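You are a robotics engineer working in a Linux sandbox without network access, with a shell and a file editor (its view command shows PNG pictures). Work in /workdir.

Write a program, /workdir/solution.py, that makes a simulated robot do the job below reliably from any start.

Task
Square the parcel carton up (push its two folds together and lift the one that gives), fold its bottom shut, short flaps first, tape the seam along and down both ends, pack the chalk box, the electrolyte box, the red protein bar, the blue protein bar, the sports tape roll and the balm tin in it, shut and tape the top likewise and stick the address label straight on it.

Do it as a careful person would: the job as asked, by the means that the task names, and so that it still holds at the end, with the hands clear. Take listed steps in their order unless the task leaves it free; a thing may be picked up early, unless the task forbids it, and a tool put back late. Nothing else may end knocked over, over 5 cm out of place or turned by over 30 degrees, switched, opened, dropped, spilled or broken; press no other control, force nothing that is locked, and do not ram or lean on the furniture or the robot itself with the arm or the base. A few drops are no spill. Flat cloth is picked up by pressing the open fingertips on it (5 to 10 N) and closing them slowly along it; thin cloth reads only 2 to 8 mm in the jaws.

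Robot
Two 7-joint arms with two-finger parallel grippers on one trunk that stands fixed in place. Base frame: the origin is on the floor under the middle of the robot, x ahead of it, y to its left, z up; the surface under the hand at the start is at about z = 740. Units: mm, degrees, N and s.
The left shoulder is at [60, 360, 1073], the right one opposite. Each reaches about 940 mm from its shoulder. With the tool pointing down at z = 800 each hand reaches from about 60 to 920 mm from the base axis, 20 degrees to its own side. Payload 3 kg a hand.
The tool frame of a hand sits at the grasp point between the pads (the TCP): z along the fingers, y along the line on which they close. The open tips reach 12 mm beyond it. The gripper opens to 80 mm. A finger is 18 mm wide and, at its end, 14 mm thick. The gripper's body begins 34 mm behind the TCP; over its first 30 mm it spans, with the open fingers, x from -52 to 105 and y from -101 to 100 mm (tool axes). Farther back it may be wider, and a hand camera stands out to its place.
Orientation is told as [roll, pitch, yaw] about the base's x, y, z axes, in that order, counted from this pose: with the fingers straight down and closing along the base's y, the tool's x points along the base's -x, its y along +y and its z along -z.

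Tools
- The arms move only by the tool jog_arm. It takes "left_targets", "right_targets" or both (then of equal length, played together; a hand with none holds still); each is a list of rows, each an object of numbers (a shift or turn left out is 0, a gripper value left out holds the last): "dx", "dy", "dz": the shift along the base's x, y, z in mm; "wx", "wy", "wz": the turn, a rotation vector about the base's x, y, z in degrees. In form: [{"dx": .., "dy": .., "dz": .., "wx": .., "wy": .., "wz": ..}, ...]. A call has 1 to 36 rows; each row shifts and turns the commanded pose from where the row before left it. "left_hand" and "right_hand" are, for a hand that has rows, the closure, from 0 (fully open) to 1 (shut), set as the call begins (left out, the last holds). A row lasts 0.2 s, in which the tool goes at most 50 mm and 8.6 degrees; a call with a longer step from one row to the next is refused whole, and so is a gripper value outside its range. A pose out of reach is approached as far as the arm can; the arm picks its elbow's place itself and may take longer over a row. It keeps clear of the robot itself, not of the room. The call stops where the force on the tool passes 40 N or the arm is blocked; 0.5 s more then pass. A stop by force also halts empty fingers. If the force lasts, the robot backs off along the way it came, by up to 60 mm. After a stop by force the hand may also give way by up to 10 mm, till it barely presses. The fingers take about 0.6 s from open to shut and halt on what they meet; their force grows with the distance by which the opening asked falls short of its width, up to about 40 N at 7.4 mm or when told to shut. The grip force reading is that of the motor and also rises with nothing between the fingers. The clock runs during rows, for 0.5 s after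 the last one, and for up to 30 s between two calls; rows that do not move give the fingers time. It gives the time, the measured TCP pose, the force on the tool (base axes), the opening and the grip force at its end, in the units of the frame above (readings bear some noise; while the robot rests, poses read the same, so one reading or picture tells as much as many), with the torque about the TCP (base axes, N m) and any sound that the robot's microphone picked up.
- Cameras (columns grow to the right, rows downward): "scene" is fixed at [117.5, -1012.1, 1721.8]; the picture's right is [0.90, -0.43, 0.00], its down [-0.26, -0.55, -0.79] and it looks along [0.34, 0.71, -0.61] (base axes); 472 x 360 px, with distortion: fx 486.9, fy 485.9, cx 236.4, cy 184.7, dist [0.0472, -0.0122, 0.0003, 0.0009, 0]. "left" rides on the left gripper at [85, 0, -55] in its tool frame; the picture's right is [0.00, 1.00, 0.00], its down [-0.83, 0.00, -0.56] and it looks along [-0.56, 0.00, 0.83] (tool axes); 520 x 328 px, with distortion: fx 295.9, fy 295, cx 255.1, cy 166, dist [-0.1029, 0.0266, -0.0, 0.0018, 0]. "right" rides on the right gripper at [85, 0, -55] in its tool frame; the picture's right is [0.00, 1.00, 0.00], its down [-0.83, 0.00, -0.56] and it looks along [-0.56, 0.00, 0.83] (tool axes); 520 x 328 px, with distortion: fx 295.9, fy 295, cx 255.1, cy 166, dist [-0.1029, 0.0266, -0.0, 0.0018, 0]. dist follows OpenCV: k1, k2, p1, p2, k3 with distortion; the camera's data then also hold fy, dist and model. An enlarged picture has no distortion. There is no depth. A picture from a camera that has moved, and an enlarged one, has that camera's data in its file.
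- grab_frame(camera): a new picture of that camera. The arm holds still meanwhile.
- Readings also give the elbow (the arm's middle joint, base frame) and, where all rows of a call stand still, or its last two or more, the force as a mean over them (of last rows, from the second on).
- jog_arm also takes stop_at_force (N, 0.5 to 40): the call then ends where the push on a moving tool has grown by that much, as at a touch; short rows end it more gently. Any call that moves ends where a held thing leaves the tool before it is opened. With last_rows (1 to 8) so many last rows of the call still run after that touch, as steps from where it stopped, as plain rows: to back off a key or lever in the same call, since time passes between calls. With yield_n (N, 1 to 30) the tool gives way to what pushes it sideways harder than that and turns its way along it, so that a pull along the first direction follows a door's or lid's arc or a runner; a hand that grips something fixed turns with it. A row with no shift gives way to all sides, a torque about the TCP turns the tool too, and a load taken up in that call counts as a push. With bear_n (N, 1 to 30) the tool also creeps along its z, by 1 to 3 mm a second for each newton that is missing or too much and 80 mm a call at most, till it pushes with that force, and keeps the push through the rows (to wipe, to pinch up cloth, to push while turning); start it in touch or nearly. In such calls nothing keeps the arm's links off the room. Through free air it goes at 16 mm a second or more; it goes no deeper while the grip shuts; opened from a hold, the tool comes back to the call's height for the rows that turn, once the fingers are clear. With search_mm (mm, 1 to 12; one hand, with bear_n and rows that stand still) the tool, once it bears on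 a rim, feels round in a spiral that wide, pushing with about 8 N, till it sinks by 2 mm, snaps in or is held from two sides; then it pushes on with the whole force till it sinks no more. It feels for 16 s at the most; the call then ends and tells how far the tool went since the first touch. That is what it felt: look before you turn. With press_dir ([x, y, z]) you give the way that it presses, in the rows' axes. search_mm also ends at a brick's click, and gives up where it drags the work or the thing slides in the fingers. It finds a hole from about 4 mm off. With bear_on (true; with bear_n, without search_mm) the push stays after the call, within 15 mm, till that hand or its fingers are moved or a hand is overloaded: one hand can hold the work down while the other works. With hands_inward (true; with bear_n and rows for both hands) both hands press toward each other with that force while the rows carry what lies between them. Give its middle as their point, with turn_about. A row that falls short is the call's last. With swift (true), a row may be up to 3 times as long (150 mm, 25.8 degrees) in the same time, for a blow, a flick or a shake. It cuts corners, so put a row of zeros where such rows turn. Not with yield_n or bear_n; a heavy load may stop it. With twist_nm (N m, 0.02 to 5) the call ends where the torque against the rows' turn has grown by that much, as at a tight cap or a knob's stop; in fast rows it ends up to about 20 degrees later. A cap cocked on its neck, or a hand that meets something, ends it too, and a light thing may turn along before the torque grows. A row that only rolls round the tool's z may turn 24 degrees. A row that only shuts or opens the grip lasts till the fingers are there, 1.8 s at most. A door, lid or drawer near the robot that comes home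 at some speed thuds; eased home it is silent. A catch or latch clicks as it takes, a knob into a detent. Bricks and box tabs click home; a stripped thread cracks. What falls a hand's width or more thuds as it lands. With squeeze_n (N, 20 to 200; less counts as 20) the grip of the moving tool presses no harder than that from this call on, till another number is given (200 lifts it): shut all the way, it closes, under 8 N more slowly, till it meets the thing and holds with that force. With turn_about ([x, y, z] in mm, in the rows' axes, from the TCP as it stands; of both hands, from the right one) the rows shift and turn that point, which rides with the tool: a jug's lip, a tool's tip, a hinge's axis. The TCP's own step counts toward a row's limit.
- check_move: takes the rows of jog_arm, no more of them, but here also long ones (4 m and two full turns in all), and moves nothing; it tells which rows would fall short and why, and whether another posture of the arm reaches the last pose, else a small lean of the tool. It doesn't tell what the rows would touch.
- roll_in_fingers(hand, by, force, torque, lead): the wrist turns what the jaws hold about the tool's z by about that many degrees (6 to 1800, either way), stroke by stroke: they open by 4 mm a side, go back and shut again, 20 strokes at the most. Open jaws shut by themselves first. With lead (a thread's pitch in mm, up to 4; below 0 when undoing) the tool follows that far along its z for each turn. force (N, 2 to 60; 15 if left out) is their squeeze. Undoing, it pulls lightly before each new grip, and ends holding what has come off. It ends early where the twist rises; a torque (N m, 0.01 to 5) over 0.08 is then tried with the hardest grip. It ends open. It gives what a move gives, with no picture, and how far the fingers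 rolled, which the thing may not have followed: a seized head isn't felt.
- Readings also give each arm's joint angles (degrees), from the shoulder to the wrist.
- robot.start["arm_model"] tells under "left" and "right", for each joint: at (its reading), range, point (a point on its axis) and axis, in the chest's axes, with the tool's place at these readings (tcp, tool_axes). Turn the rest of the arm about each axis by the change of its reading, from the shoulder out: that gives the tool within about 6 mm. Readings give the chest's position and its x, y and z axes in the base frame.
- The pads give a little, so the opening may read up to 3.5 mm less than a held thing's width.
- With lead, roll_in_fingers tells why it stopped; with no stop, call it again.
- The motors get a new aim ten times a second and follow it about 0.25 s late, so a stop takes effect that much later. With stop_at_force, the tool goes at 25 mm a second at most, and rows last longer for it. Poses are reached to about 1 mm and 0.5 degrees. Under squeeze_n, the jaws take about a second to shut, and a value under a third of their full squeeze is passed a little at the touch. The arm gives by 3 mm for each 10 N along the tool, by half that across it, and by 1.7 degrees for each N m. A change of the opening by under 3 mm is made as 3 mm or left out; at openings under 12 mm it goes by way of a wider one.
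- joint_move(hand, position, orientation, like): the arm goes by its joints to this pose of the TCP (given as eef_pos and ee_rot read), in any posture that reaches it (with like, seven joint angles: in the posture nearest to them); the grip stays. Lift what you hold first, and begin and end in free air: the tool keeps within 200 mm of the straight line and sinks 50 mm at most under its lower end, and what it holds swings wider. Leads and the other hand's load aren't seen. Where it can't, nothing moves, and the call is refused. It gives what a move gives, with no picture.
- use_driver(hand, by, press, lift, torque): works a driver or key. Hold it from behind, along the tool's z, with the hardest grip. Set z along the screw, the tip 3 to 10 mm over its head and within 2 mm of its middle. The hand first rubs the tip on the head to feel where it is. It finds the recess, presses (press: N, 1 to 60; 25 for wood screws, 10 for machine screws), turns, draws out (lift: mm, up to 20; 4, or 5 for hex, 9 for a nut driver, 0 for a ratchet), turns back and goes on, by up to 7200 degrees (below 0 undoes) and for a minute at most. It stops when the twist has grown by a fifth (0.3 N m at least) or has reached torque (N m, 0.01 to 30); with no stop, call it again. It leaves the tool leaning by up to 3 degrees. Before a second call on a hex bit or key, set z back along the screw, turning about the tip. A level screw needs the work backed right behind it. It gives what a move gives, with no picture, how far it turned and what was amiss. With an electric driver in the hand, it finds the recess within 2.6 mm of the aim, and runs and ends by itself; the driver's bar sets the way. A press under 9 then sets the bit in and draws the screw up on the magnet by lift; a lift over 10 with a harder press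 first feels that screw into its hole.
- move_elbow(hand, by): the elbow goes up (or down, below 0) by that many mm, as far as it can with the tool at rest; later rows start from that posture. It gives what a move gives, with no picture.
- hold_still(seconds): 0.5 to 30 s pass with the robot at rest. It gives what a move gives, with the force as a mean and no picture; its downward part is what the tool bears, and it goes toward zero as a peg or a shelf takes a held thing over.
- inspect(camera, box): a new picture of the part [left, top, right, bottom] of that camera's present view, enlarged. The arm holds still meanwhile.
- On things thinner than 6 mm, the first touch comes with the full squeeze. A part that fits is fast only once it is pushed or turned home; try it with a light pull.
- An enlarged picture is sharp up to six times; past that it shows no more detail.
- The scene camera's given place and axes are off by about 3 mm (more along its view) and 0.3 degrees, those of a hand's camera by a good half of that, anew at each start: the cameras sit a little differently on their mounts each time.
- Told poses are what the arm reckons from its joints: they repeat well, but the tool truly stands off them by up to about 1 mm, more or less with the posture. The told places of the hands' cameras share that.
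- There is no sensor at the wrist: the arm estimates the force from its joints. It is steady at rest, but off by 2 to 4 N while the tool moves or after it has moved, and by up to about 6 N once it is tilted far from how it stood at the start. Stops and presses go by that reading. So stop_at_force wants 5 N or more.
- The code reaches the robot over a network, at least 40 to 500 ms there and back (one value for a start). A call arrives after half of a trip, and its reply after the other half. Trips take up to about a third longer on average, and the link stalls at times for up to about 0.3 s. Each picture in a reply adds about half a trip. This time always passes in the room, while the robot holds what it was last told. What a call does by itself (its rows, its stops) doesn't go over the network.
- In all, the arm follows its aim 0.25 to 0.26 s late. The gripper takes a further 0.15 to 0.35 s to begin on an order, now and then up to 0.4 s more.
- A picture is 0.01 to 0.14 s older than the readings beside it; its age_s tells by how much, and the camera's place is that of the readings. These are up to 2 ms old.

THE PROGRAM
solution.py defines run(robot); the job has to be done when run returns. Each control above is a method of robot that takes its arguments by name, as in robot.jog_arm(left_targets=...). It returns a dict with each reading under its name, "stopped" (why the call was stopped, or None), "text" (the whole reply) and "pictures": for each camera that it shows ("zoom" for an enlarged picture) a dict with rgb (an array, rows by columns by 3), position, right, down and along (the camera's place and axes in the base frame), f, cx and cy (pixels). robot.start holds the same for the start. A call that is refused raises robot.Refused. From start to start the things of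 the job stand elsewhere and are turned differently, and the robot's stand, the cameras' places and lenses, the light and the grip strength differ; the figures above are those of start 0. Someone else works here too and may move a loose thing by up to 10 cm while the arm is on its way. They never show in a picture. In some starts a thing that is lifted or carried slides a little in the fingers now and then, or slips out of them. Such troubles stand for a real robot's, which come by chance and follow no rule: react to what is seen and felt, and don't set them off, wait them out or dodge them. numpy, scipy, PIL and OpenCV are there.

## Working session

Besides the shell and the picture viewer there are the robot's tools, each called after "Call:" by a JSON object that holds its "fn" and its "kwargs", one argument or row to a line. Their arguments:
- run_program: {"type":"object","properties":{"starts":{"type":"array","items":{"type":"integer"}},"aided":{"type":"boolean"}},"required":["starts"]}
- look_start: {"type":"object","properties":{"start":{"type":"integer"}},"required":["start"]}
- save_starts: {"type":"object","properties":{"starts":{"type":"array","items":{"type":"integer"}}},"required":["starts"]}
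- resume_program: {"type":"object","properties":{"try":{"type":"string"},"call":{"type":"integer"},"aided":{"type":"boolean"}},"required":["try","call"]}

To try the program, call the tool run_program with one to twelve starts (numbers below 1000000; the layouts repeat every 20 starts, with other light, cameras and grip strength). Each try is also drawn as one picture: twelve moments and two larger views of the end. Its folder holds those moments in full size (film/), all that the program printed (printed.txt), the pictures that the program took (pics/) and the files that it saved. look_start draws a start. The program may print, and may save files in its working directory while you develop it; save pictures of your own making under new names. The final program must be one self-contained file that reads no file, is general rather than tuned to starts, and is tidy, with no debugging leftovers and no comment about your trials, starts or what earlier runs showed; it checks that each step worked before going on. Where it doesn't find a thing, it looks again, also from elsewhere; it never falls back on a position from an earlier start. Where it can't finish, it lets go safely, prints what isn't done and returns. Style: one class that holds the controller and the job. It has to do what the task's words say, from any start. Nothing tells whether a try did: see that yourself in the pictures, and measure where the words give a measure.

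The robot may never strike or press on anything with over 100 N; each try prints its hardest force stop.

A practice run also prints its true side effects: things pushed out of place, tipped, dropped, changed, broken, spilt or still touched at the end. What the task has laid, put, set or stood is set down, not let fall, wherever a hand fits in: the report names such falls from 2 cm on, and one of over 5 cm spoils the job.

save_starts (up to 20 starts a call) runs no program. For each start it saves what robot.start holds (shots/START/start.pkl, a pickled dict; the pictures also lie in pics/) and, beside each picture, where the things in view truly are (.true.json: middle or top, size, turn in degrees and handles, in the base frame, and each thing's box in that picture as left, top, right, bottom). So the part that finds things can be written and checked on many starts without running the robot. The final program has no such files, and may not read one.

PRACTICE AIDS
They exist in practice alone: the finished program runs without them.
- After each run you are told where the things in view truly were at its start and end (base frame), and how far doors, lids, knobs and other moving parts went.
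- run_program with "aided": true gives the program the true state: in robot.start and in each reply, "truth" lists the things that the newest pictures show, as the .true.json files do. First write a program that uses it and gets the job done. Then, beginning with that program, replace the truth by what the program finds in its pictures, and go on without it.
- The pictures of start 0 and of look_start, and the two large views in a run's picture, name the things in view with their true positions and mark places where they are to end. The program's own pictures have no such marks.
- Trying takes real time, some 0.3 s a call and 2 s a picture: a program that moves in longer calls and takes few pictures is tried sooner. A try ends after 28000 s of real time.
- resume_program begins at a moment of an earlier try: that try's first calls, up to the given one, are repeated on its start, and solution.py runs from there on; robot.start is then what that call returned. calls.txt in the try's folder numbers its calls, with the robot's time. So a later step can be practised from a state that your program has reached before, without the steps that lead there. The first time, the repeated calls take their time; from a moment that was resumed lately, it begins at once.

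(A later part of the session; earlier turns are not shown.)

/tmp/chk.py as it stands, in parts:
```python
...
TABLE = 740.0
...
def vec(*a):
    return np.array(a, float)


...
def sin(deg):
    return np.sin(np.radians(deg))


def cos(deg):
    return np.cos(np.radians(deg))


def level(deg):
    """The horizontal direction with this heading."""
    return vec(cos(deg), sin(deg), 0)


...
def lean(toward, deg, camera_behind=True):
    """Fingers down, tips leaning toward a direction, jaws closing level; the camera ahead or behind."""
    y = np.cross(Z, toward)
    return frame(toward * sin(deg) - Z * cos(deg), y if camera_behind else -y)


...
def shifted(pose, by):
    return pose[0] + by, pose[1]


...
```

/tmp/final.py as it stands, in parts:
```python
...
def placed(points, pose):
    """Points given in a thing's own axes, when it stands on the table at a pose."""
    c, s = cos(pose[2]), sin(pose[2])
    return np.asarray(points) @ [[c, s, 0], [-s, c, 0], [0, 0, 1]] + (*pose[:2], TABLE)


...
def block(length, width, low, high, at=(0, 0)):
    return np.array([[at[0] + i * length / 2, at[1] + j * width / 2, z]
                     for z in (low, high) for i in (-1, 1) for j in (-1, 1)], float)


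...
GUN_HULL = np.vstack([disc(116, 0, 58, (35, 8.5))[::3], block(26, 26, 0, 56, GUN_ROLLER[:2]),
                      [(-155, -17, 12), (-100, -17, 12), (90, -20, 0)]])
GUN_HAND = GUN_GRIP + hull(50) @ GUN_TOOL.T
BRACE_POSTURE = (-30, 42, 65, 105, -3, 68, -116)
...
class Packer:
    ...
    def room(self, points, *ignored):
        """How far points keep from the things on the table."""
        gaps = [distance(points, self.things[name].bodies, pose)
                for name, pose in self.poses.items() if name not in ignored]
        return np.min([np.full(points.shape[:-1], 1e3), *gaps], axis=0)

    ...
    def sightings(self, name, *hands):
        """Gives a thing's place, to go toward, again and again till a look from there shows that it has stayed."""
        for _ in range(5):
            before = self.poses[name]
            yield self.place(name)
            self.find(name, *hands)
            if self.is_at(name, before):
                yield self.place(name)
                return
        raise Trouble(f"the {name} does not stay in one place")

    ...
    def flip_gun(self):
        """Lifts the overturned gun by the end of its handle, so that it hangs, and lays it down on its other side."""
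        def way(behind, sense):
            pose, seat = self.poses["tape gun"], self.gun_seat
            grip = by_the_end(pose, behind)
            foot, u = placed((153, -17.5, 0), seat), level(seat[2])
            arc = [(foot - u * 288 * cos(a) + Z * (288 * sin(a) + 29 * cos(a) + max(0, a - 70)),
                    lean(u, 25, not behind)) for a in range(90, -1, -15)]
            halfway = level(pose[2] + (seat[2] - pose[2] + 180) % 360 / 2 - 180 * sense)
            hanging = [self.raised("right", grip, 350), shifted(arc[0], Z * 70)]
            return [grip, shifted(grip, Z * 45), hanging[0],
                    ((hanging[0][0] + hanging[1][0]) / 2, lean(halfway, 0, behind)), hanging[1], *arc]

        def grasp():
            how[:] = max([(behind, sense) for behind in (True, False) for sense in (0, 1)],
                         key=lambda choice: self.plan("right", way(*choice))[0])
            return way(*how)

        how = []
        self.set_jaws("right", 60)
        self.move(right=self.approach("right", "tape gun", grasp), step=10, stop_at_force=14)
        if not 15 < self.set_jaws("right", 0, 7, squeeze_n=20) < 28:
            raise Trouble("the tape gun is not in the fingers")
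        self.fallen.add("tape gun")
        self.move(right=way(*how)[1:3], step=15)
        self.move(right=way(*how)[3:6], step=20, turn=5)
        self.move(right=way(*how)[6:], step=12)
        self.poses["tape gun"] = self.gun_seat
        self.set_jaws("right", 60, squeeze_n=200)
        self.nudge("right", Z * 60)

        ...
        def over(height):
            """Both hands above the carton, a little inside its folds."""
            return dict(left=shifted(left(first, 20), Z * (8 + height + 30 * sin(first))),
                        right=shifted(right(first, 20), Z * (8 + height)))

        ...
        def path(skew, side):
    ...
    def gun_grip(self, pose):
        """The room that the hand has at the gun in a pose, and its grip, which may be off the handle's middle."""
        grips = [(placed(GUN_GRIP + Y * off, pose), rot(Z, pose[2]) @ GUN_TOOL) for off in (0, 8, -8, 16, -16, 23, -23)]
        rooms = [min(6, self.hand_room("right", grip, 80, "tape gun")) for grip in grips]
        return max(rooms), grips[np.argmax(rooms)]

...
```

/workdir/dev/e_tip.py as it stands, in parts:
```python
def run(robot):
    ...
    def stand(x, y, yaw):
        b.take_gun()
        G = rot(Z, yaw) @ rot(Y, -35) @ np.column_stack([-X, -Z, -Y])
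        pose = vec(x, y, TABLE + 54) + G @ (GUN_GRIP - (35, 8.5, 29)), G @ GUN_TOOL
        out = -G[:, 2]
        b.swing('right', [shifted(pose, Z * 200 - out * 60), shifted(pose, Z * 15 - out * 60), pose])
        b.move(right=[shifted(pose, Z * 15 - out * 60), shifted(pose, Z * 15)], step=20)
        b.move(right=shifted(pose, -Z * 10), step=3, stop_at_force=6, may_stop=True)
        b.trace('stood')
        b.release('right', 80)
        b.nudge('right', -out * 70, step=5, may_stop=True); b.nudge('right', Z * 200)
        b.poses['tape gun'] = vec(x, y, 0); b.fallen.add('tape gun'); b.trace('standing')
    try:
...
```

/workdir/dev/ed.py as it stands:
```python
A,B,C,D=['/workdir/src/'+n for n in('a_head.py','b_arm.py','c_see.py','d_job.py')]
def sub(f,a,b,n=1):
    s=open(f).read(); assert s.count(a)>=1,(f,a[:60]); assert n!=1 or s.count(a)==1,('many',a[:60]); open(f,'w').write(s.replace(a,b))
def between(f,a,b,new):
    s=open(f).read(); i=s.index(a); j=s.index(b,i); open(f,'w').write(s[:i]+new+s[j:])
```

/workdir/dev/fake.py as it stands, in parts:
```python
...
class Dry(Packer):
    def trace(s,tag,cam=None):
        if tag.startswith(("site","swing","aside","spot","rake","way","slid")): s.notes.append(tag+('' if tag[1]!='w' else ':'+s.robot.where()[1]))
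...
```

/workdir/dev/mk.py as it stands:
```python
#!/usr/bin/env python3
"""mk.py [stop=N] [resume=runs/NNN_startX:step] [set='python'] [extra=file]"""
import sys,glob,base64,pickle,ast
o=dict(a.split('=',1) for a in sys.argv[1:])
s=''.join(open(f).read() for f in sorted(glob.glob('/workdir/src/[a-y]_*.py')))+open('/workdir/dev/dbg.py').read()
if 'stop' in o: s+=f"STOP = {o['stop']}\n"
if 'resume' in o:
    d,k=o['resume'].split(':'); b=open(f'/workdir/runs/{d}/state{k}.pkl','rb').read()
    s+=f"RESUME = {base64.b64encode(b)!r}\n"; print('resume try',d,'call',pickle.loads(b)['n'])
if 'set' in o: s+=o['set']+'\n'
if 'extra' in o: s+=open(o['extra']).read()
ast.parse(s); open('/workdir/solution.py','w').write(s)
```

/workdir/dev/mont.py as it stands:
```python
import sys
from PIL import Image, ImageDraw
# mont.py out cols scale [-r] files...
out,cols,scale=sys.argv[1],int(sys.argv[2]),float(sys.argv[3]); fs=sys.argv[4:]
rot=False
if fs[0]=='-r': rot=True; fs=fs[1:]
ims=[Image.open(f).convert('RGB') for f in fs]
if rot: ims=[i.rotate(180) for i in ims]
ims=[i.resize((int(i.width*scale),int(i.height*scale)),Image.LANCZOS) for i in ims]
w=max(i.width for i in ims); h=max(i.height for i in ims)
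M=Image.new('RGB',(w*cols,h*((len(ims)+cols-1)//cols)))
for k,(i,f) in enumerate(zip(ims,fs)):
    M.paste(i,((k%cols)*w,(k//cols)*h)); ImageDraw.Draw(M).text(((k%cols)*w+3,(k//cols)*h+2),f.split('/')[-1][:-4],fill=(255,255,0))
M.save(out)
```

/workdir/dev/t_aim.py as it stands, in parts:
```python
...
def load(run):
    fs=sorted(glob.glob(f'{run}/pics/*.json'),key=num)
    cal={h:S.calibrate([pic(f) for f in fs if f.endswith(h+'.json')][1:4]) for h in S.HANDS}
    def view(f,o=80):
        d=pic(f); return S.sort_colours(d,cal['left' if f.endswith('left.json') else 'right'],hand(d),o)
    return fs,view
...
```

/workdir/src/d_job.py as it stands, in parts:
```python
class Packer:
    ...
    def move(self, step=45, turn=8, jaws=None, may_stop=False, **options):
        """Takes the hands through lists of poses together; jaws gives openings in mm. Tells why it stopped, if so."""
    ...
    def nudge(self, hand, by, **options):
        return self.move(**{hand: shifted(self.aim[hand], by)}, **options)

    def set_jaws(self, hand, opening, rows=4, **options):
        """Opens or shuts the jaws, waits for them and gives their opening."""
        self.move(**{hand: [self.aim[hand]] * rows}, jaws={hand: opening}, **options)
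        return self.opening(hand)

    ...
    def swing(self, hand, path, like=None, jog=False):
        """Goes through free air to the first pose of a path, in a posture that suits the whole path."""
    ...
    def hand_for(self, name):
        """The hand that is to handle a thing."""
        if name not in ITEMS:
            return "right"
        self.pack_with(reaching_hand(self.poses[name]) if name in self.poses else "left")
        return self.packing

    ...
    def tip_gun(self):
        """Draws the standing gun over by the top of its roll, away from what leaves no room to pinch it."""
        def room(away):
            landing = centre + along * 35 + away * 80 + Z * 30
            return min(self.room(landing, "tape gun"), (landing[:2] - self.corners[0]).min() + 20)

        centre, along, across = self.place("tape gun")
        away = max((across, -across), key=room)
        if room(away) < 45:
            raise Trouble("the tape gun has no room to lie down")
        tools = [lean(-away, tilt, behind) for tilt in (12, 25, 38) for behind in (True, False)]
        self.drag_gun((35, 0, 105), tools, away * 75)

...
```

```bash
cd /workdir && cat runs/119_start239/log.txt | sed -E 's/ #[0-9]+ t[0-9]+.* L \[/ L [/' | cut -c1-150 | head -60
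```

```text
      forms 0.97 0.04 0.57 0.28 ([484.0, -335.0, 769.0], -25.0, 0)
43   see tape gun q0.97 [484, -335, -24] err 0.3 0.1 0.6 
44   see tape gun q0.98 [484, -334, -24] err 0.5 0.6 0.9 
45   see tape gun q0.98 [485, -334, -24] err 0.6 0.6 0.8 
46 lifted L [0,-1,-2] o79.8 m36 R [0,-1,-6] o22.0 g23 m16
47 stood L [0,0,-2] o79.8 m36 R [-1,0,-2] o22.0 m57
48 standing L [0,-2,-2] o79.8 m36 R [-1,0,1] o80.0 m57
      forms 0.58 0.00 0.00 0.90 ([512.0, -215.0, 817.0], 176.0, 90)
49   see tape gun q0.90 [521, -215, 173] err 8.6 0.1 -3.1 
      plan right room -14 [ 588. -223. 1076.]
50   see tape gun q0.78 [558, -217, 171] err 45.8 -1.7 -4.7 
      plan right room -15 [ 625. -227. 1076.]
51   see tape gun q0.80 [531, -214, 175] err 18.6 0.5 -0.8 
      plan right room -14 [ 598. -220. 1076.]
52   see tape gun q0.78 [560, -218, 175] err 48.0 -2.8 -0.6 
      plan right room -47 [ 628. -223. 1076.]
53   see tape gun q0.76 [566, -218, 176] err 54.2 -3.4 -0.2 FAIL
54   see tape gun q0.90 [525, -215, 174] err 12.7 -0.3 -2.0 
      plan right room -14 [ 592. -222. 1076.]
55   see tape gun q0.78 [559, -218, 174] err 46.5 -2.6 -2.0 
TROUBLE recover:1038 topple:1079 Trouble('the tape gun does not stay in one place')
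56 trouble L [2,-2,-1] o79.8 m36 R [0,-1,0] o80.0 m50
     left [381, 271, 1232] [15, -46, -4, 138, 9, 81, -59]
     right [592, -223, 1076] [-2, 0, 16, 118, 0, 62, -159]
      forms 0.63 0.17 0.00 0.91 ([512.0, -215.0, 817.0], 176.0, 90)
57   see tape gun q0.91 [525, -215, 174] err 13.0 -0.0 -2.4 
      plan right room -14 [ 593. -223. 1076.]
58   see tape gun q0.79 [559, -217, 172] err 47.2 -1.8 -4.3 
      plan right room -15 [ 627. -227. 1076.]
59   see tape gun q0.80 [530, -214, 175] err 18.5 0.8 -0.7 
      plan right room -14 [ 598. -220. 1076.]
60   see tape gun q0.78 [560, -218, 175] err 47.9 -2.5 -0.6 
      plan right room -47 [ 628. -223. 1076.]
61   see tape gun q0.76 [566, -218, 175] err 54.4 -3.4 -1.0 FAIL
62   see tape gun q0.90 [525, -216, 175] err 12.8 -0.9 -1.1 
      plan right room -14 [ 592. -222. 1076.]
63   see tape gun q0.78 [559, -217, 175] err 46.7 -1.9 -1.4 
Traceback (most recent call last):
  File "solution.py", line 2179, in run
    try: b.recover('tape gun')
         ~~~~~~~~~^^^^^^^^^^^^
  File "solution.py", line 1038, in recover
    self.topple(self.hand_for(name), name)
    ~~~~~~~~~~~^^^^^^^^^^^^^^^^^^^^^^^^^^^
  File "solution.py", line 1079, in topple
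    for centre, along, across in self.sightings(name, hand):
                                 ~~~~~~~~~~~~~~^^^^^^^^^^^^
  File "solution.py", line 979, in sightings
    raise Trouble(f"the {name} does not stay in one place")
<run_path>.Trouble: the tape gun does not stay in one place

During handling of the above exception, another exception occurred:

Traceback (most recent call last):
  File "solution.py", line 2180, in run
    except Trouble: b.trouble(); b.get_clear(False); b.recover('tape gun')
                                                     ~~~~~~~~~^^^^^^^^^^^^
  File "solution.py", line 1038, in recover
    self.topple(self.hand_for(name), name)
    ~~~~~~~~~~~^^^^^^^^^^^^^^^^^^^^^^^^^^^
```

```bash
cd /workdir/runs/119_start239 && python3 ../../dev/mont.py /tmp/m.png 3 0.85 s049_tape.png s050_tape.png s051_tape.png && python3 - <<'E'
from PIL import Image
a=Image.open('/tmp/m.png'); b=Image.open('t048_standing.png').crop((120,90,400,290)).resize((560,400))
c=Image.new('RGB',(a.width,a.height+400)); c.paste(a,(0,0)); c.paste(b,(0,a.height)); c.save('/tmp/m.png')
import pickle
d=pickle.load(open('s049.pkl','rb')); print(d['truth']['red tape gun'])
E
cd /workdir; grep -h "forms" runs/*/log.txt | awk 'NF>8 && $5>0.7' | sort | uniq | head -20; sed -n 95,192p src/c_see.py
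```

```text
{'name': 'red tape gun', 'centre': [512.0, -215.0, 817.0], 'size': [307.0, 125.0, 58.0], 'yaw': 176.0, 'tilt': 90, 'foot_top_z': [694.0, 940.0], 'handles': [[589.0, -221.0, 873.0]]}
      forms 0.00 0.00 0.00 0.84 ([799.0, -295.0, 751.0], 17.0, 180)
      forms 0.00 0.00 0.00 0.88 ([679.0, -230.0, 827.0], -66.0, 90)
      forms 0.00 0.00 0.00 0.90 ([687.0, -234.0, 827.0], -98.0, 90)
      forms 0.00 0.00 0.00 0.95 ([491.0, -375.0, 751.0], -169.0, 180)
      forms 0.00 0.00 0.00 0.96 ([520.0, -399.0, 751.0], 66.0, 180)
      forms 0.00 0.00 0.47 0.88 ([671.0, -244.0, 827.0], -51.0, 90)
      forms 0.00 0.00 0.74 0.79 ([623.0, -320.0, 827.0], -45.0, 90)
      forms 0.58 0.00 0.00 0.90 ([512.0, -215.0, 817.0], 176.0, 90)
      forms 0.58 0.00 0.00 0.93 ([635.0, -346.0, 827.0], 9.0, 90)
      forms 0.58 0.00 0.00 0.94 ([669.0, -269.0, 827.0], 13.0, 90)
      forms 0.58 0.00 0.00 0.95 ([682.0, -262.0, 827.0], 8.0, 90)
      forms 0.60 0.00 0.00 0.94 ([675.0, -322.0, 827.0], 6.0, 90)
      forms 0.63 0.17 0.00 0.91 ([512.0, -215.0, 817.0], 176.0, 90)
      forms 0.96 0.00 0.72 0.89 ([861.0, -388.0, 769.0], 1.0, 0)
    foot = vec(*pose[:2], TABLE + 8)
    return foot + np.outer(range(0, 50, 8), (view.eye - foot) / (view.eye - foot)[2])


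def shows(view, *colours):
    return np.isin(view.colour, [COLOURS.index(c) for c in colours])


def patches(view, colours, height, least, most):
    """The places, at a height, of the largest patches in these colours whose area in square mm lies in a range."""
    mask = cv2.morphologyEx(shows(view, *colours).astype(np.uint8), cv2.MORPH_OPEN, np.ones((3, 3)))
    stats, middles = cv2.connectedComponentsWithStats(mask)[2:]
    places = ground(view, middles[1:], height)
    areas = stats[1:, 4] * abs(np.cross(*[ground(view, middles[1:] + d, height) - places for d in np.eye(2)])[:, 2])
    return [places[k] for k in np.argsort(-areas) if least < areas[k] < most][:8]


def silhouette(view, parts, pose):
    """A window of a view around convex parts at a pose, and how far they cover each pixel in it, up to 255."""
    outlines = [project(view, placed(part, pose)) for part in parts]
    points, size = np.vstack(outlines), view.colour.shape[::-1]
    low = np.clip(points.min(0) - 8, 0, np.subtract(size, 1)).astype(int)
    high = np.clip(points.max(0) + 9, low + 1, size).astype(int)
    cover = np.zeros((high - low)[::-1], np.uint8)
    for outline in outlines:
        cv2.fillConvexPoly(cover, cv2.convexHull(((outline - low) * 16).astype(np.int32)), 255, cv2.LINE_AA, 4)
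    return np.s_[low[1]:high[1], low[0]:high[0]], cover


def share(view, parts, pose, *colours):
    """How much of what is seen of convex parts at a pose shows these colours."""
    window, cover = silhouette(view, parts, pose)
    seen = (cover > 127) & ~shows(view, "hidden")[window]
    return shows(view, *colours)[window][seen].sum() / (seen.sum() + 20)


def taped(view, stations, pose):
    """How much warmer the carton's colour is on the seam's line than beside it, at (along, height) stations."""
    points = [[(along, across, height) for across in (-58, -46, -12, -6, 6, 12, 46, 58)] for along, height in stations]
    warmth = cv2.remap(view.warmth, project(view, placed(points, pose)).astype(np.float32), None, cv2.INTER_LINEAR)
    return warmth[:, 2:6].mean(1) - warmth[:, [0, 1, 6, 7]].mean(1)


def fit(views, thing, guess, rigid=False):
    """Moves a thing's silhouette from a guess to where it covers its colours best.

    Gives the quality of the match, up to 1, and the pose; what follows the yaw in it are the shape's arguments,
    which a rigid fit leaves as they are.
    """
    values = np.array([thing.weights[c] for c in COLOURS], np.float32)
    evidence = [cv2.GaussianBlur(values[view.colour], (0, 0), 1) for view in views]

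    def cost(free):
        pose = np.r_[free, guess[len(free):]]
        parts = thing.shape(*pose[3:])
        found = [silhouette(view, parts, pose) for view in views]
        return abs(pose - guess).sum() - sum((e[w] * cover).sum() for e, (w, cover) in zip(evidence, found)) / 255

    free = vec(*guess[:3 if rigid else None])
    for size in (12, -6, 3, -1.5):
        simplex = free + size * np.vstack([0 * free, np.eye(len(free))])
        free = minimize(cost, free, method="Nelder-Mead",
                        options=dict(initial_simplex=simplex, xatol=abs(size) / 12, fatol=np.inf)).x
    pose = np.r_[free, guess[len(free):]]
    right = wrong = 0
    for view, e in zip(views, evidence):
        window, cover = silhouette(view, thing.shape(*pose[3:]), pose)
        inside = cover > 127
        ring = (cv2.dilate(cover, np.ones((15, 15))) > 127) & (cv2.dilate(cover, np.ones((3, 3))) < 128)
        right += e[window][inside].clip(0).sum()
        wrong += -e[window][inside].clip(None, 0).sum() + e[window][ring].clip(0).sum()
    return right / (right + wrong + 40), pose


def search(view, thing):
    """All matches of a thing in a view, as fit gives them; a small thing must be in full view and lie on the table."""
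    matches = []
    for place in patches(view, *thing.patch):
        for start in thing.starts:
            quality, pose = fit([view], thing, np.r_[place[:2] + start[:2], start[2:]])
            if thing.ground:
                points = project(view, placed(np.vstack(thing.shape()), pose))
                whole = points.min() > 0 and (points < view.colour.shape[::-1]).all()
                window, cover = silhouette(view, thing.shape(), pose)
                hidden, floor = shows(view, "hidden")[window], shows(view, "table", "card")[window]
                beside = (cover < 128) & ~hidden
                quality *= whole * (hidden[cover > 127].sum() < 0.2 * (cover > 127).sum())
                quality *= min(1, floor[beside].sum() / (beside.sum() + 1) / thing.ground)
            else:
                quality *= abs(pose[2] - start[2]) < 60
            for part, *colours in thing.marks:
                quality *= min(1, 2 * share(view, [part], pose, *colours))
            matches.append((quality, pose))
    return matches


def table_corners(views):
    """The near right and the far left corner of the table, as far as views show it within reach."""
```

View /tmp/m.png

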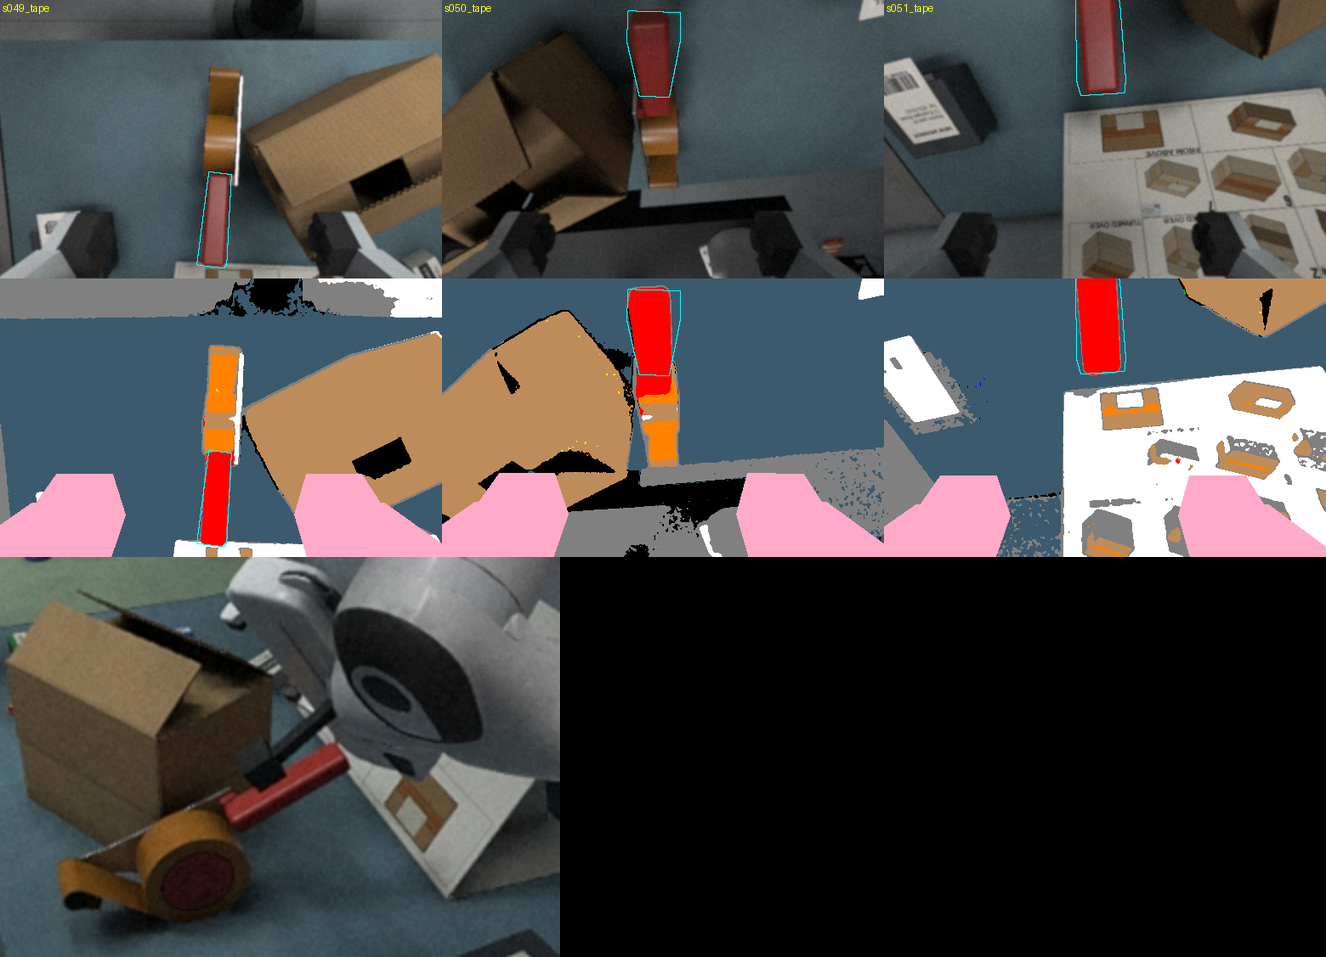

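```bash
cd /workdir && python3 - <<'E'
s=open('dev/e_tip.py').read()
s=s.replace('''        b.poses['tape gun'] = vec(x, y, 0); b.fallen''','''        back = level(yaw); b.poses.pop('tape gun', None)
        arc = [(vec(x, y, TABLE + 52 + 12) + back * (np.radians(35 - a) * 52 + 150 * cos(a) - 37 * sin(a)) + Z * (150 * sin(a) + 37 * cos(a)), lean(level(yaw + 90), 20)) for a in range(44, -14, -8)]
        b.set_jaws('right', 0); b.swing('right', [shifted(arc[0], Z * 60), arc[0], arc[-1]])
        b.move(right=arc, step=8, stop_at_force=10, may_stop=True); b.nudge('right', Z * 200)
        b.poses['tape gun'] = vec(x, y, 0); b.fallen''')
open('dev/e_tip.py','w').write(s)
E
python3 dev/mk.py resume=117_start239:5 set='CASES=[(430,-222,0),(440,-240,15)]' extra=dev/e_tip.py
```

```text
resume try 117_start239 call 160
```

Call:
{"fn": "resume_program", "kwargs": {
  "try": "117_start239",
  "call": 200,
  "aided": true
}}

```text
start 239: the program ran to its end; ended at 1146 s after 312 calls; force stops 1, the hardest at 56 N; side effects: none; picture: runs/120_start239/film.png
truly, at the start (base frame, mm): parcel carton middle [531.0, 112.0, 742.0], turned -79.0 degrees; chalk box middle [748.0, 205.0, 757.0], turned -147.0 degrees; parcel carton inside top [487.0, 103.0, 828.0], turned -79.0 degrees; electrolyte box middle [423.0, 409.0, 753.0], turned 93.0 degrees; red protein bar middle [402.0, 268.0, 749.0], turned -124.0 degrees; blue protein bar middle [639.0, 383.0, 749.0], turned -178.0 degrees; sports tape roll middle [336.0, 393.0, 752.0], turned -133.0 degrees; balm tin middle [533.0, 442.0, 751.0], turned 87.0 degrees; address label middle [656.0, -490.0, 815.0], turned -85.0 degrees; parcel carton back bottom flap middle [473.0, -73.0, 752.0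], turned to 0.0 degrees (shut 90.0, open 0.0); parcel carton back wall middle [565.0, -54.0, 752.0], turned to 178.0 degrees (shut 90.0, open 0.0); parcel carton right bottom flap middle [484.0, -107.0, 745.0], turned to -0.0 degrees (shut 90.0, open 0.0); parcel carton right wall middle [572.0, -89.0, 745.0], turned to 2.0 degrees (shut 90.0, open 0.0); parcel carton front bottom flap middle [439.0, 94.0, 742.0], turned to 0.0 degrees (shut 90.0, open 0.0); parcel carton back top flap middle [657.0, -36.0, 752.0], turned to 0.0 degrees (shut 90.0, open 0.0); parcel carton left bottom flap middle [436.0, 129.0, 749.0], turned to 0.0 degrees (shut 90.0, open 0.0)
truly, at the end (base frame, mm): parcel carton middle [409.0, -64.0, 876.0], turned -63.0 degrees; chalk box middle [748.0, 205.0, 757.0], turned -147.0 degrees; parcel carton inside top [486.0, -25.0, 921.0], turned -63.0 degrees; electrolyte box middle [423.0, 409.0, 753.0], turned 93.0 degrees; blue protein bar middle [639.0, 383.0, 749.0], turned -178.0 degrees; sports tape roll middle [336.0, 393.0, 752.0], turned -133.0 degrees; address label middle [656.0, -490.0, 815.0], turned -85.0 degrees; parcel carton right bottom flap middle [523.0, -94.0, 925.0], turned to 87.5 degrees (shut 90.0, open 0.0); parcel carton right wall middle [543.0, -133.0, 876.0], turned to 89.9 degrees (shut 90.0, open 0.0); parcel carton front bottom flap middle [440.0, -49.0, 953.0], turned to 52.9 degrees (shut 90.0, open 0.0); red tape gun middle [489.0, -345.0, 769.0], turned -25.0 degrees; parcel carton left bottom flap middle [450.0, 45.0, 925.0], turned to 87.5 degrees (shut 90.0, open 0.0); parcel carton back bottom flap middle [533.0, 0.0, 953.0], turned to 52.9 degrees (shut 90.0, open 0.0); parcel carton left wall middle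 [431.0, 84.0, 876.0], turned to 89.9 degrees (shut 90.0, open 0.0); parcel carton right top flap middle [542.0, -133.0, 787.0], turned to 0.0 degrees (shut 90.0, open 0.0)
truly, parts that move: parcel carton back bottom flap turns from 90 (shut) to 0 (open) degrees: 0 at the start, 0 to 55.2 on the way, 52.9 at the end; parcel carton back wall turns from 90 (shut) to 0 (open) degrees: 178 at the start, 90.1 to 178 on the way, 90.1 at the end; parcel carton right bottom flap turns from 90 (shut) to 0 (open) degrees: -0 at the start, -0 to 87.7 on the way, 87.5 at the end; parcel carton right wall turns from 90 (shut) to 0 (open) degrees: 2 at the start, 2 to 89.9 on the way, 89.9 at the end; parcel carton front bottom flap turns from 90 (shut) to 0 (open) degrees: 0 at the start, 0 to 53 on the way, 52.9 at the end; parcel carton back top flap turns from 90 (shut) to 0 (open) degrees: 0 at the start, 0 to 1.4 on the way, 1.4 at the end; parcel carton left bottom flap turns from 90 (shut) to 0 (open) degrees: 0 at the start, 0 to 87.6 on the way, 87.5 at the end; parcel carton left wall turns from 90 (shut) to 0 (open) degrees: 89.9 at the start, 89.9 to 89.9 on the way, 89.9 at the end
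```

```bash
cd /workdir && cat runs/120_start239/log.txt | sed -E 's/ #[0-9]+ t[0-9]+.* R \[/ R [/' | cut -c1-150 | head -70
```

```text
      forms 0.97 0.04 0.57 0.28 ([484.0, -335.0, 769.0], -25.0, 0)
43   see tape gun q0.97 [484, -335, -24] err 0.3 0.1 0.6 
44   see tape gun q0.98 [485, -334, -24] err 0.6 0.6 0.8 
45   see tape gun q0.99 [485, -334, -24] err 0.9 0.5 0.9 
46 lifted R [0,0,-6] o22.0 g24 m17
47 stood R [-2,-1,-2] o22.0 m47
48 standing R [-1,-1,0] o0.0 m56
      forms 0.43 0.00 0.00 0.00 ([552.0, -223.0, 789.0], 177.0, 90)
49   see tape gun q0.43 [578, -228, -5] err 26.5 -4.9 -2.3 FAIL
      forms 0.53 0.24 0.81 0.12 ([552.0, -223.0, 789.0], 177.0, 90)
50   see tape gun q0.81 [549, -207, 169] err -2.9 16.1 -7.9 
51 pressed R [-2,-1,14] o10.4 m32
52 slid R [-1,0,1] o10.1 m28
      forms 0.60 0.00 0.85 0.68 ([543.0, -269.0, 802.0], 176.0, 90)
53   see tape gun q0.85 [562, -266, 174] err 18.7 3.4 -2.0 
54 pressed R [0,-2,12] o10.3 m32
55 slid R [1,2,11] o10.1 m29
      forms 0.47 0.00 0.84 0.29 ([577.0, -347.0, 789.0], 176.0, 90)
56   see tape gun q0.84 [581, -343, 174] err 4.0 3.8 -2.4 
      plan right room -12 [ 546. -339.  981.]
57   see tape gun q0.74 [601, -351, 178] err 23.9 -4.2 1.8 FAIL
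58   see tape gun q0.85 [580, -344, 174] err 3.4 3.4 -2.2 
      plan right room -12 [ 546. -340.  981.]
59 pinched R [2,-1,-2] o54.3 m34
60 tilted R [1,0,-3] o54.2 m52
61 toppled R [-1,-1,1] o72.2 m52
      forms 0.46 0.87 0.04 0.00 ([574.0, -413.0, 767.0], -166.0, 176)
62   see tape gun q0.87 [574, -416, 196] err 0.1 -2.8 1.7 
63 pressed R [-3,-1,15] o9.3 m35
64 slid R [0,-1,17] o9.3 m17
      forms 0.00 0.87 0.00 0.00 ([490.0, -339.0, 767.0], -162.0, 176)
65   see tape gun q0.87 [489, -341, 199] err -0.8 -2.1 0.8 
      plan right room 3 [ 623. -314.  899.]
66   see tape gun q0.98 [486, -341, 198] err -3.6 -1.6 -0.1 
67   see tape gun q0.96 [482, -341, 198] err -7.9 -2.5 -0.1 
68 hangs R [-1,0,-4] o22.0 m46
69 turned R [-8,5,16] o22.0 m31
70 laid R [0,-2,-4] o22.0 m8
TROUBLE Trouble('the tape gun does not come to lie the right way')
71 trouble R [1,-1,-2] o60.0 m2
     left [380, 271, 1232] [15, -46, -4, 138, 9, 81, -59]
     right [353, -295, 828] [142, 74, -68, 172, 113, 46, -7]
      forms 0.98 0.00 0.48 0.21 ([487.0, -340.0, 769.0], -25.0, 0)
72   see tape gun q0.98 [487, -341, 335] err -0.0 -0.6 0.2 
73 recovered R [1,-1,0] o80.0 m61
74   see tape gun q0.98 [487, -340, 336] err 0.3 0.0 0.5 
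75   see tape gun q0.98 [487, -340, 336] err 0.1 0.1 0.9 
76 lifted R [-1,-1,-5] o22.0 g23 m16
77 stood R [-1,-1,-2] o22.0 m59
78 standing R [-1,-1,1] o0.0 m61
      forms 0.43 0.00 0.00 0.00 ([554.0, -212.0, 789.0], -169.0, 90)
79   see tape gun q0.43 [580, -206, 1] err 25.5 5.8 -9.8 FAIL
      forms 0.54 0.28 0.74 0.09 ([554.0, -212.0, 789.0], -169.0, 90)
80   see tape gun q0.74 [548, -195, 182] err -6.3 17.1 -8.6 FAIL
      forms 0.00 0.21 0.64 0.00 ([554.0, -212.0, 789.0], -169.0, 90)
81   see tape gun q0.64 [558, -197, 185] err 3.8 14.6 -6.0 FAIL
      forms 0.41 0.00 0.00 0.00 ([554.0, -212.0, 789.0], -169.0, 90)
82   see tape gun q0.41 [692, -202, 165] err 137.7 9.9 -26.0 FAIL
      forms 0.51 0.89 0.94 0.25
83   see tape gun q0.94 [556, -223, 196]  
84 pressed R [-2,0,13] o10.7 m34
85 slid R [0,0,0] o10.2 m36
      forms 0.00 0.85 0.00 0.09 ([555.0, -258.0, 767.0], -168.0, 176)
86   see tape gun q0.85 [559, -257, 192] err 4.3 0.7 -0.1 
87 pressed R [-4,-1,14] o10.4 m32
88 slid R [1,-1,14] o10.4 m17
      forms 0.00 0.88 0.00 0.00 ([470.0, -259.0, 767.0], -168.0, 176)
89   see tape gun q0.88 [471, -259, 193] err 0.9 -0.4 0.8 
      plan right room 2 [ 606. -247.  899.]
90   see tape gun q0.97 [460, -260, 192] err -10.4 -0.8 -0.2 
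```

```bash
cd /workdir && cat runs/120_start239/log.txt | sed -E 's/ #[0-9]+ t[0-9]+.* R \[/ R [/' | cut -c1-190 | tail -n +71 | head -40; cd runs/120_start239; python3 - <<'E'
from PIL import Image
import glob
n=['t051_pressed','t052_slid','t054_pressed','t055_slid','t068_hangs','t069_turned','t070_laid']+[f[:-4] for f in sorted(glob.glob('t09*.png'))][:2]
print(n)
c=Image.new('RGB',(3*440,3*330))
for k,f in enumerate(n): c.paste(Image.open(f+'.png').crop((60,40,380,280)).resize((440,330)),(k%3*440,k//3*330))
c.save('/tmp/m.png')
E
```

```text
91   see tape gun q0.84 [471, -259, 192] err 0.9 -0.2 0.3 
92 hangs R [0,-2,-3] o22.0 m20
   STOPPED #457 jog_arm stopped in row 18 (right hand): the force on the tool passed its limit at 56 N (the readings are from after the stop); the commanded pose is now the m
TROUBLE recover:1042 flip_gun:1176 _move2:2125 Trouble('stopped in row 18 (right hand): the force on the tool passed its limit at 56 N (the readings are from after the stop); the commanded p
93 trouble R [-3,2,2] o22.3 m41
     left [381, 272, 1232] [15, -46, -4, 138, 9, 81, -59]
     right [621, -409, 1079] [40, -10, -44, 133, -30, 32, -138]
      forms 0.00 0.78 0.00 0.00 ([412.0, -417.0, 767.0], 85.0, 176)
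94   see tape gun q0.78 [411, -420, 85] err -1.2 -2.7 0.3 
95 pressed R [0,0,16] o10.9 m17
96 slid R [-3,-3,17] o10.9 m17
      forms 0.00 0.91 0.00 0.05 ([432.0, -403.0, 767.0], 85.0, 176)
97   see tape gun q0.91 [433, -403, 84] err 0.7 -0.4 -0.9 
      plan right room 2 [ 401. -536.  899.]
98   see tape gun q0.98 [432, -399, 85] err -0.5 4.2 0.0 
99   see tape gun q0.95 [432, -395, 85] err 0.3 8.5 0.1 
100 hangs R [-1,-2,-4] o22.0 m36
101 turned R [-6,2,12] o22.1 m42
102 laid R [0,-2,-2] o22.0 m11
      forms 0.98 0.00 0.34 0.19 ([489.0, -345.0, 769.0], -25.0, 0)
103   see tape gun q0.98 [490, -345, 336] err 0.5 -0.2 0.7 
104 recovered R [0,-1,2] o80.0 m49
['t051_pressed', 't052_slid', 't054_pressed', 't055_slid', 't068_hangs', 't069_turned', 't070_laid', 't092_hangs', 't093_trouble']
```

View /tmp/m.png

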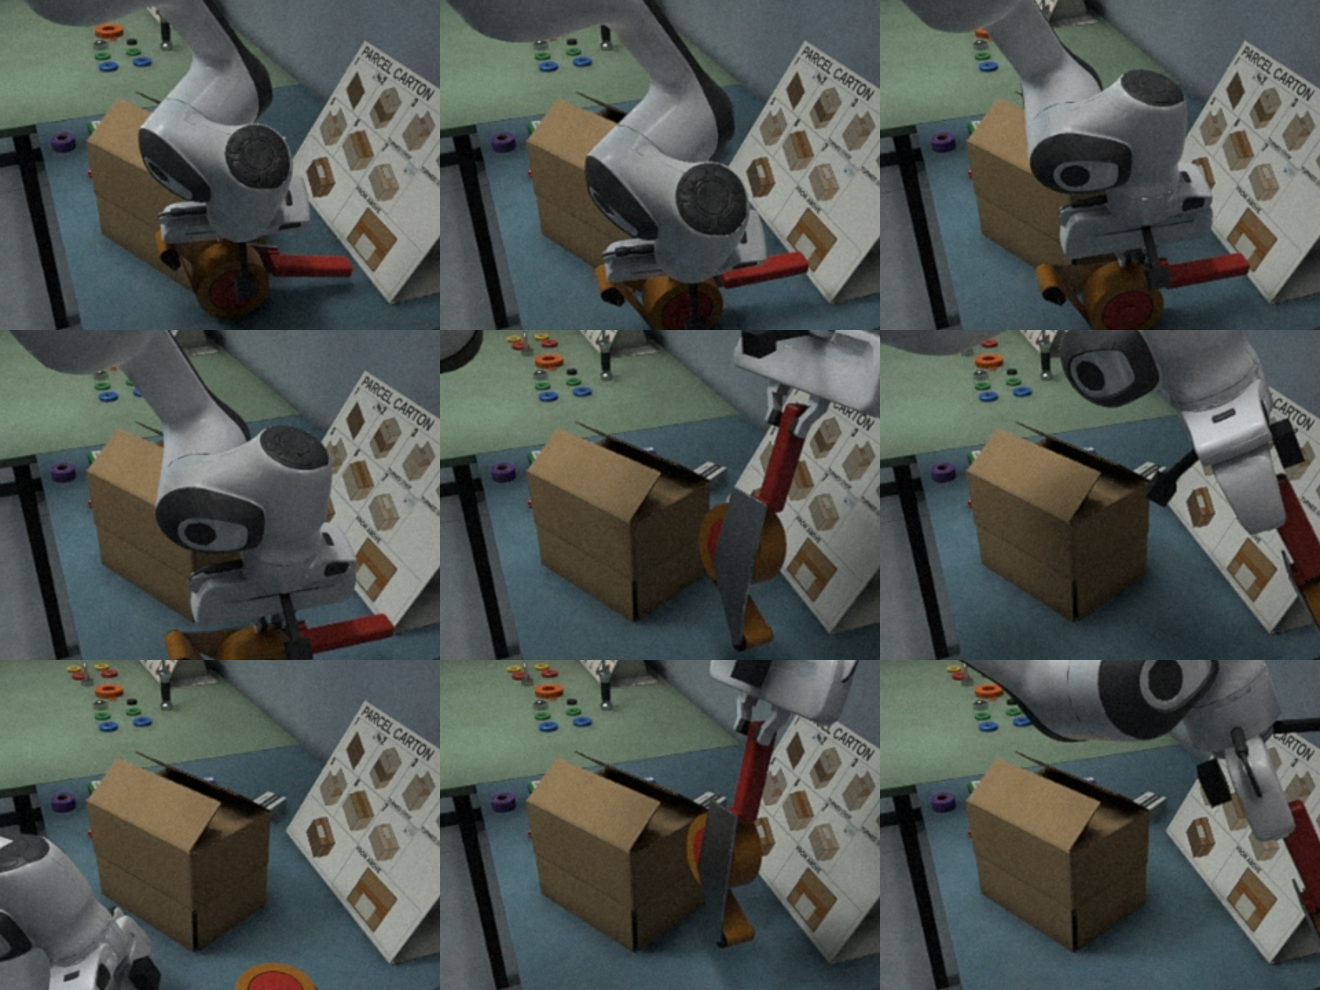

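```bash
cd /workdir && python3 - <<'E'
import sys; sys.path.insert(0,'dev')
from ed import *
sub(D,'''        for _ in range(5):
            if name in self.fallen:
                hand = self.hand_for(name)''','''        for _ in range(7):
            if name in self.fallen:
                hand = self.hand_for(name)''')
sub(D,'''"""Draws the standing gun over by the top of its roll, away from what leaves no room to pinch it."""''','''"""Draws the standing gun by the top of its roll away from what leaves no room to pinch it; it may tip over."""''')
sub(D,'''        def way(behind, sense):
            pose, seat = self.poses["tape gun"], self.gun_seat
''','''        def landing(at):
            return (min(15, self.room(placed(GUN_LANDING, at), "tape gun").min(), self.gun_grip(at)[0] + 9)
                    - 0.05 * abs(at - self.gun_seat).sum())

        def way(behind, sense):
            pose = self.poses["tape gun"]
''')
sub(D,'''        how = []
        self.set_jaws("right", 60)''','''        seat = max((self.gun_seat + (x, y, turn) for x in (0, 40, -40) for y in range(-80, 81, 20)
                    for turn in range(-45, 46, 15)), key=landing)
        self.trace("landing %s %d, was %d" % (seat.round(), landing(seat), landing(self.gun_seat)), None)
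        how = []
        self.set_jaws("right", 60)''')
sub(D,'''        self.poses["tape gun"] = self.gun_seat
        self.set_jaws("right", 60, squeeze''','''        self.poses["tape gun"] = seat
        self.set_jaws("right", 60, squeeze''')
sub(C,'''GUN_HAND = ''','''GUN_LANDING = np.vstack([GUN_HULL, *[block(30, 30, 20, 20, (x, -50)) for x in (185, 245)],     # it comes down aslant
                         *[block(80, width, 70, 70, (190, 8)) for width in (36, 110)]])
GUN_HAND = ''')
E
python3 dev/final.py; sed -n 1,43p dev/fake.py | cut -c1-220; sed -n 57,85p dev/fake.py | cut -c1-220
```

```text
1973 lines
"""kinematic dry run: fake.py layouts... ; prints per step the least joint room and the least hand clearance"""
import sys,glob,pickle,inspect,time,collections; sys.path.insert(0,'/workdir/dev')
for f in sorted(glob.glob('/workdir/src/[a-y]_*.py')): exec(compile(open(f).read(),f,'exec'))
import lays
found=pickle.load(open('/workdir/dev/found.pkl','rb'))
BARE=pickle.load(open('/workdir/dev/bare.pkl','rb'))
WALL=990
class Fake:
    class Refused(Exception): pass
    def __init__(s,i):
        s.start=pickle.load(open(f'/workdir/shots/{i}/start.pkl','rb')); s.t=0; s.calls=0; s.ones=0
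        ch=np.array(s.start['chest position'],float); s.arms={h:read_arm(s.start['arm_model'][h],ch) for h in HANDS}
        s.q={h:np.radians(s.start[h+'_joint angles']) for h in HANDS}; s.o=dict(left=80,right=80); s.low={}
        s.P={h:tuple(v[0] for v in forward(s.arms[h],s.q[h][None])[:2]) for h in HANDS}; s.start.update(s.rep())
    def rep(s):
        r=dict(clock=s.t,stopped=None,text='heard: rip'); s.calls+=1
        for h in HANDS:
            r[h+'_eef_pos']=s.P[h][0]; r[h+'_ee_rot']=Rotation.from_matrix(s.P[h][1]@DOWN).as_euler('xyz',degrees=True); r[h+'_opening']=s.o[h]; r[h+'_joint angles']=np.degrees(s.q[h]); r[h+'_wrist_force']=Z*2.5*s.ones; 
        return r
    def where(s):
        fr=[f.function for f in inspect.stack(0)]
        return [f for f in fr if f in vars(Packer) and f not in('move','nudge','set_jaws','swing','turn_joints','run','sightings','attempt','lift','approach','grasp')]+['-']
    def note(s,key,v):
        s.low[key]=min(s.low.get(key,1e9),v)
    def check(s,h,w):
        b=s.b; o=HANDS[h=='left']; tcp,R=s.P[h]; pts=tcp+b.outline(h)@R.T
        if w in('open_tube',): pts=pts[:-18]
        for n,p in b.poses.items():
            if n!='carton': s.note((w,h[0],n),distance(pts,b.things[n].bodies,p).min())
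        sk=skeleton(s.arms[h],s.q[h][None])[0]
        for n,p in b.poses.items(): s.note((w,h[0],n.split()[0]+'/arm'),distance(sk[10:26],b.things[n].bodies,p).min()-60)
        if h in b.loads and b.loads[h].name=='tape gun': s.note((w,h[0],'load/arm'),cKDTree(skeleton(s.arms[o],s.q[o][None])[0]).query(pts[-len(b.loads[h].points):])[0].min()-55)
        s.note((w,h[0],'table/arm'),sk[10:26,2].min()-TABLE-55)
    def jog_arm(s,**k):
        W=s.where(); w=W[0]
        for h in HANDS:
            if h+'_hand' in k:
                o=80*(1-k[h+'_hand'])
                if o==0: o={'stand_up':3.3,'true_up':3.3,'fold_long':3.3,'take_gun':22,'take_label':.2}.get(w,0)
                if o==0 and w=='pick': o=ITEMS[s.b.item].width-1
                s.o[h]=o
        n=len(k.get('left_targets') or k['right_targets']); assert 1<=n<=36; s.ones=s.ones+1 if n<=2 else 0
        for j in range(n):
    def hold_still(s,seconds): s.t+=seconds; return s.rep()
class Dry(Packer):
    def trace(s,tag,cam=None):
        if tag.startswith(("site","swing","aside","spot","rake","way","slid")): s.notes.append(tag+('' if tag[1]!='w' else ':'+s.robot.where()[1]))
    def planned(s,h,room,path): pass
    def look(s,h): return None
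    def sight(s,name,views,rigid=1): return True
    def pick(s,name): old=getattr(s,'item',None); s.item=name; Packer.pick(s,name); s.item=old
    def inside(s,*a): pass
    def roller_in_hand(s): return (GUN_ROLLER - GUN_GRIP) @ GUN_TOOL
    def trouble(s): raise
    def lies_inside(s,name):
        Packer.lies_inside(s,name); return True
    def watch(s):
        if s.things['carton'] is STANDING_TUBE and s.poses['carton'][3]>80: s.poses['carton'][3]=88
        return Packer.watch(s)
    def survey(s):
        F=found[s.i]; T=lays.truth(s.i)
        s.poses={'carton':vec(*F['flat']),'tape gun':vec(*F['gun']),'label':vec(*F['label']),'leaflet':vec(*F['leaflet']),**{n:vec(*T[n]['centre'][:2],T[n]['yaw']) for n in ITEMS}}
        for spots in SURVEY: s.move(**{h: viewpoint(vec(*spot, TABLE), X, np.interp(spot[0], [450, 900], [5, 25]), 560) for h, spot in zip(HANDS, spots)})
        s.corners=np.percentile(BARE[s.i][:,:2],[1,99],axis=0); s.corners[0,0]+=70*(s.i==14); s.corners[1,0]=WALL; s.fence(); s.choose_site()
        if s.force_site is not None: s.site=vec(*s.force_site,TABLE)
Packer.trace=Packer.planned=None
fit=lambda v,t,g,r=0:(1,np.array(g,float)); share=lambda *a:.1; taped=lambda *a:[1]; patches=lambda *a:[]; carried=lambda *a:None
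def dry(i,site=None,steps=None):
    r=Fake(i); b=Dry(r); r.b=b; b.i=i; b.notes=[]; b.force_site=site
    for k,(what,step) in enumerate(b.steps()):
        if steps is None or k<steps: step()
    return r,b
```

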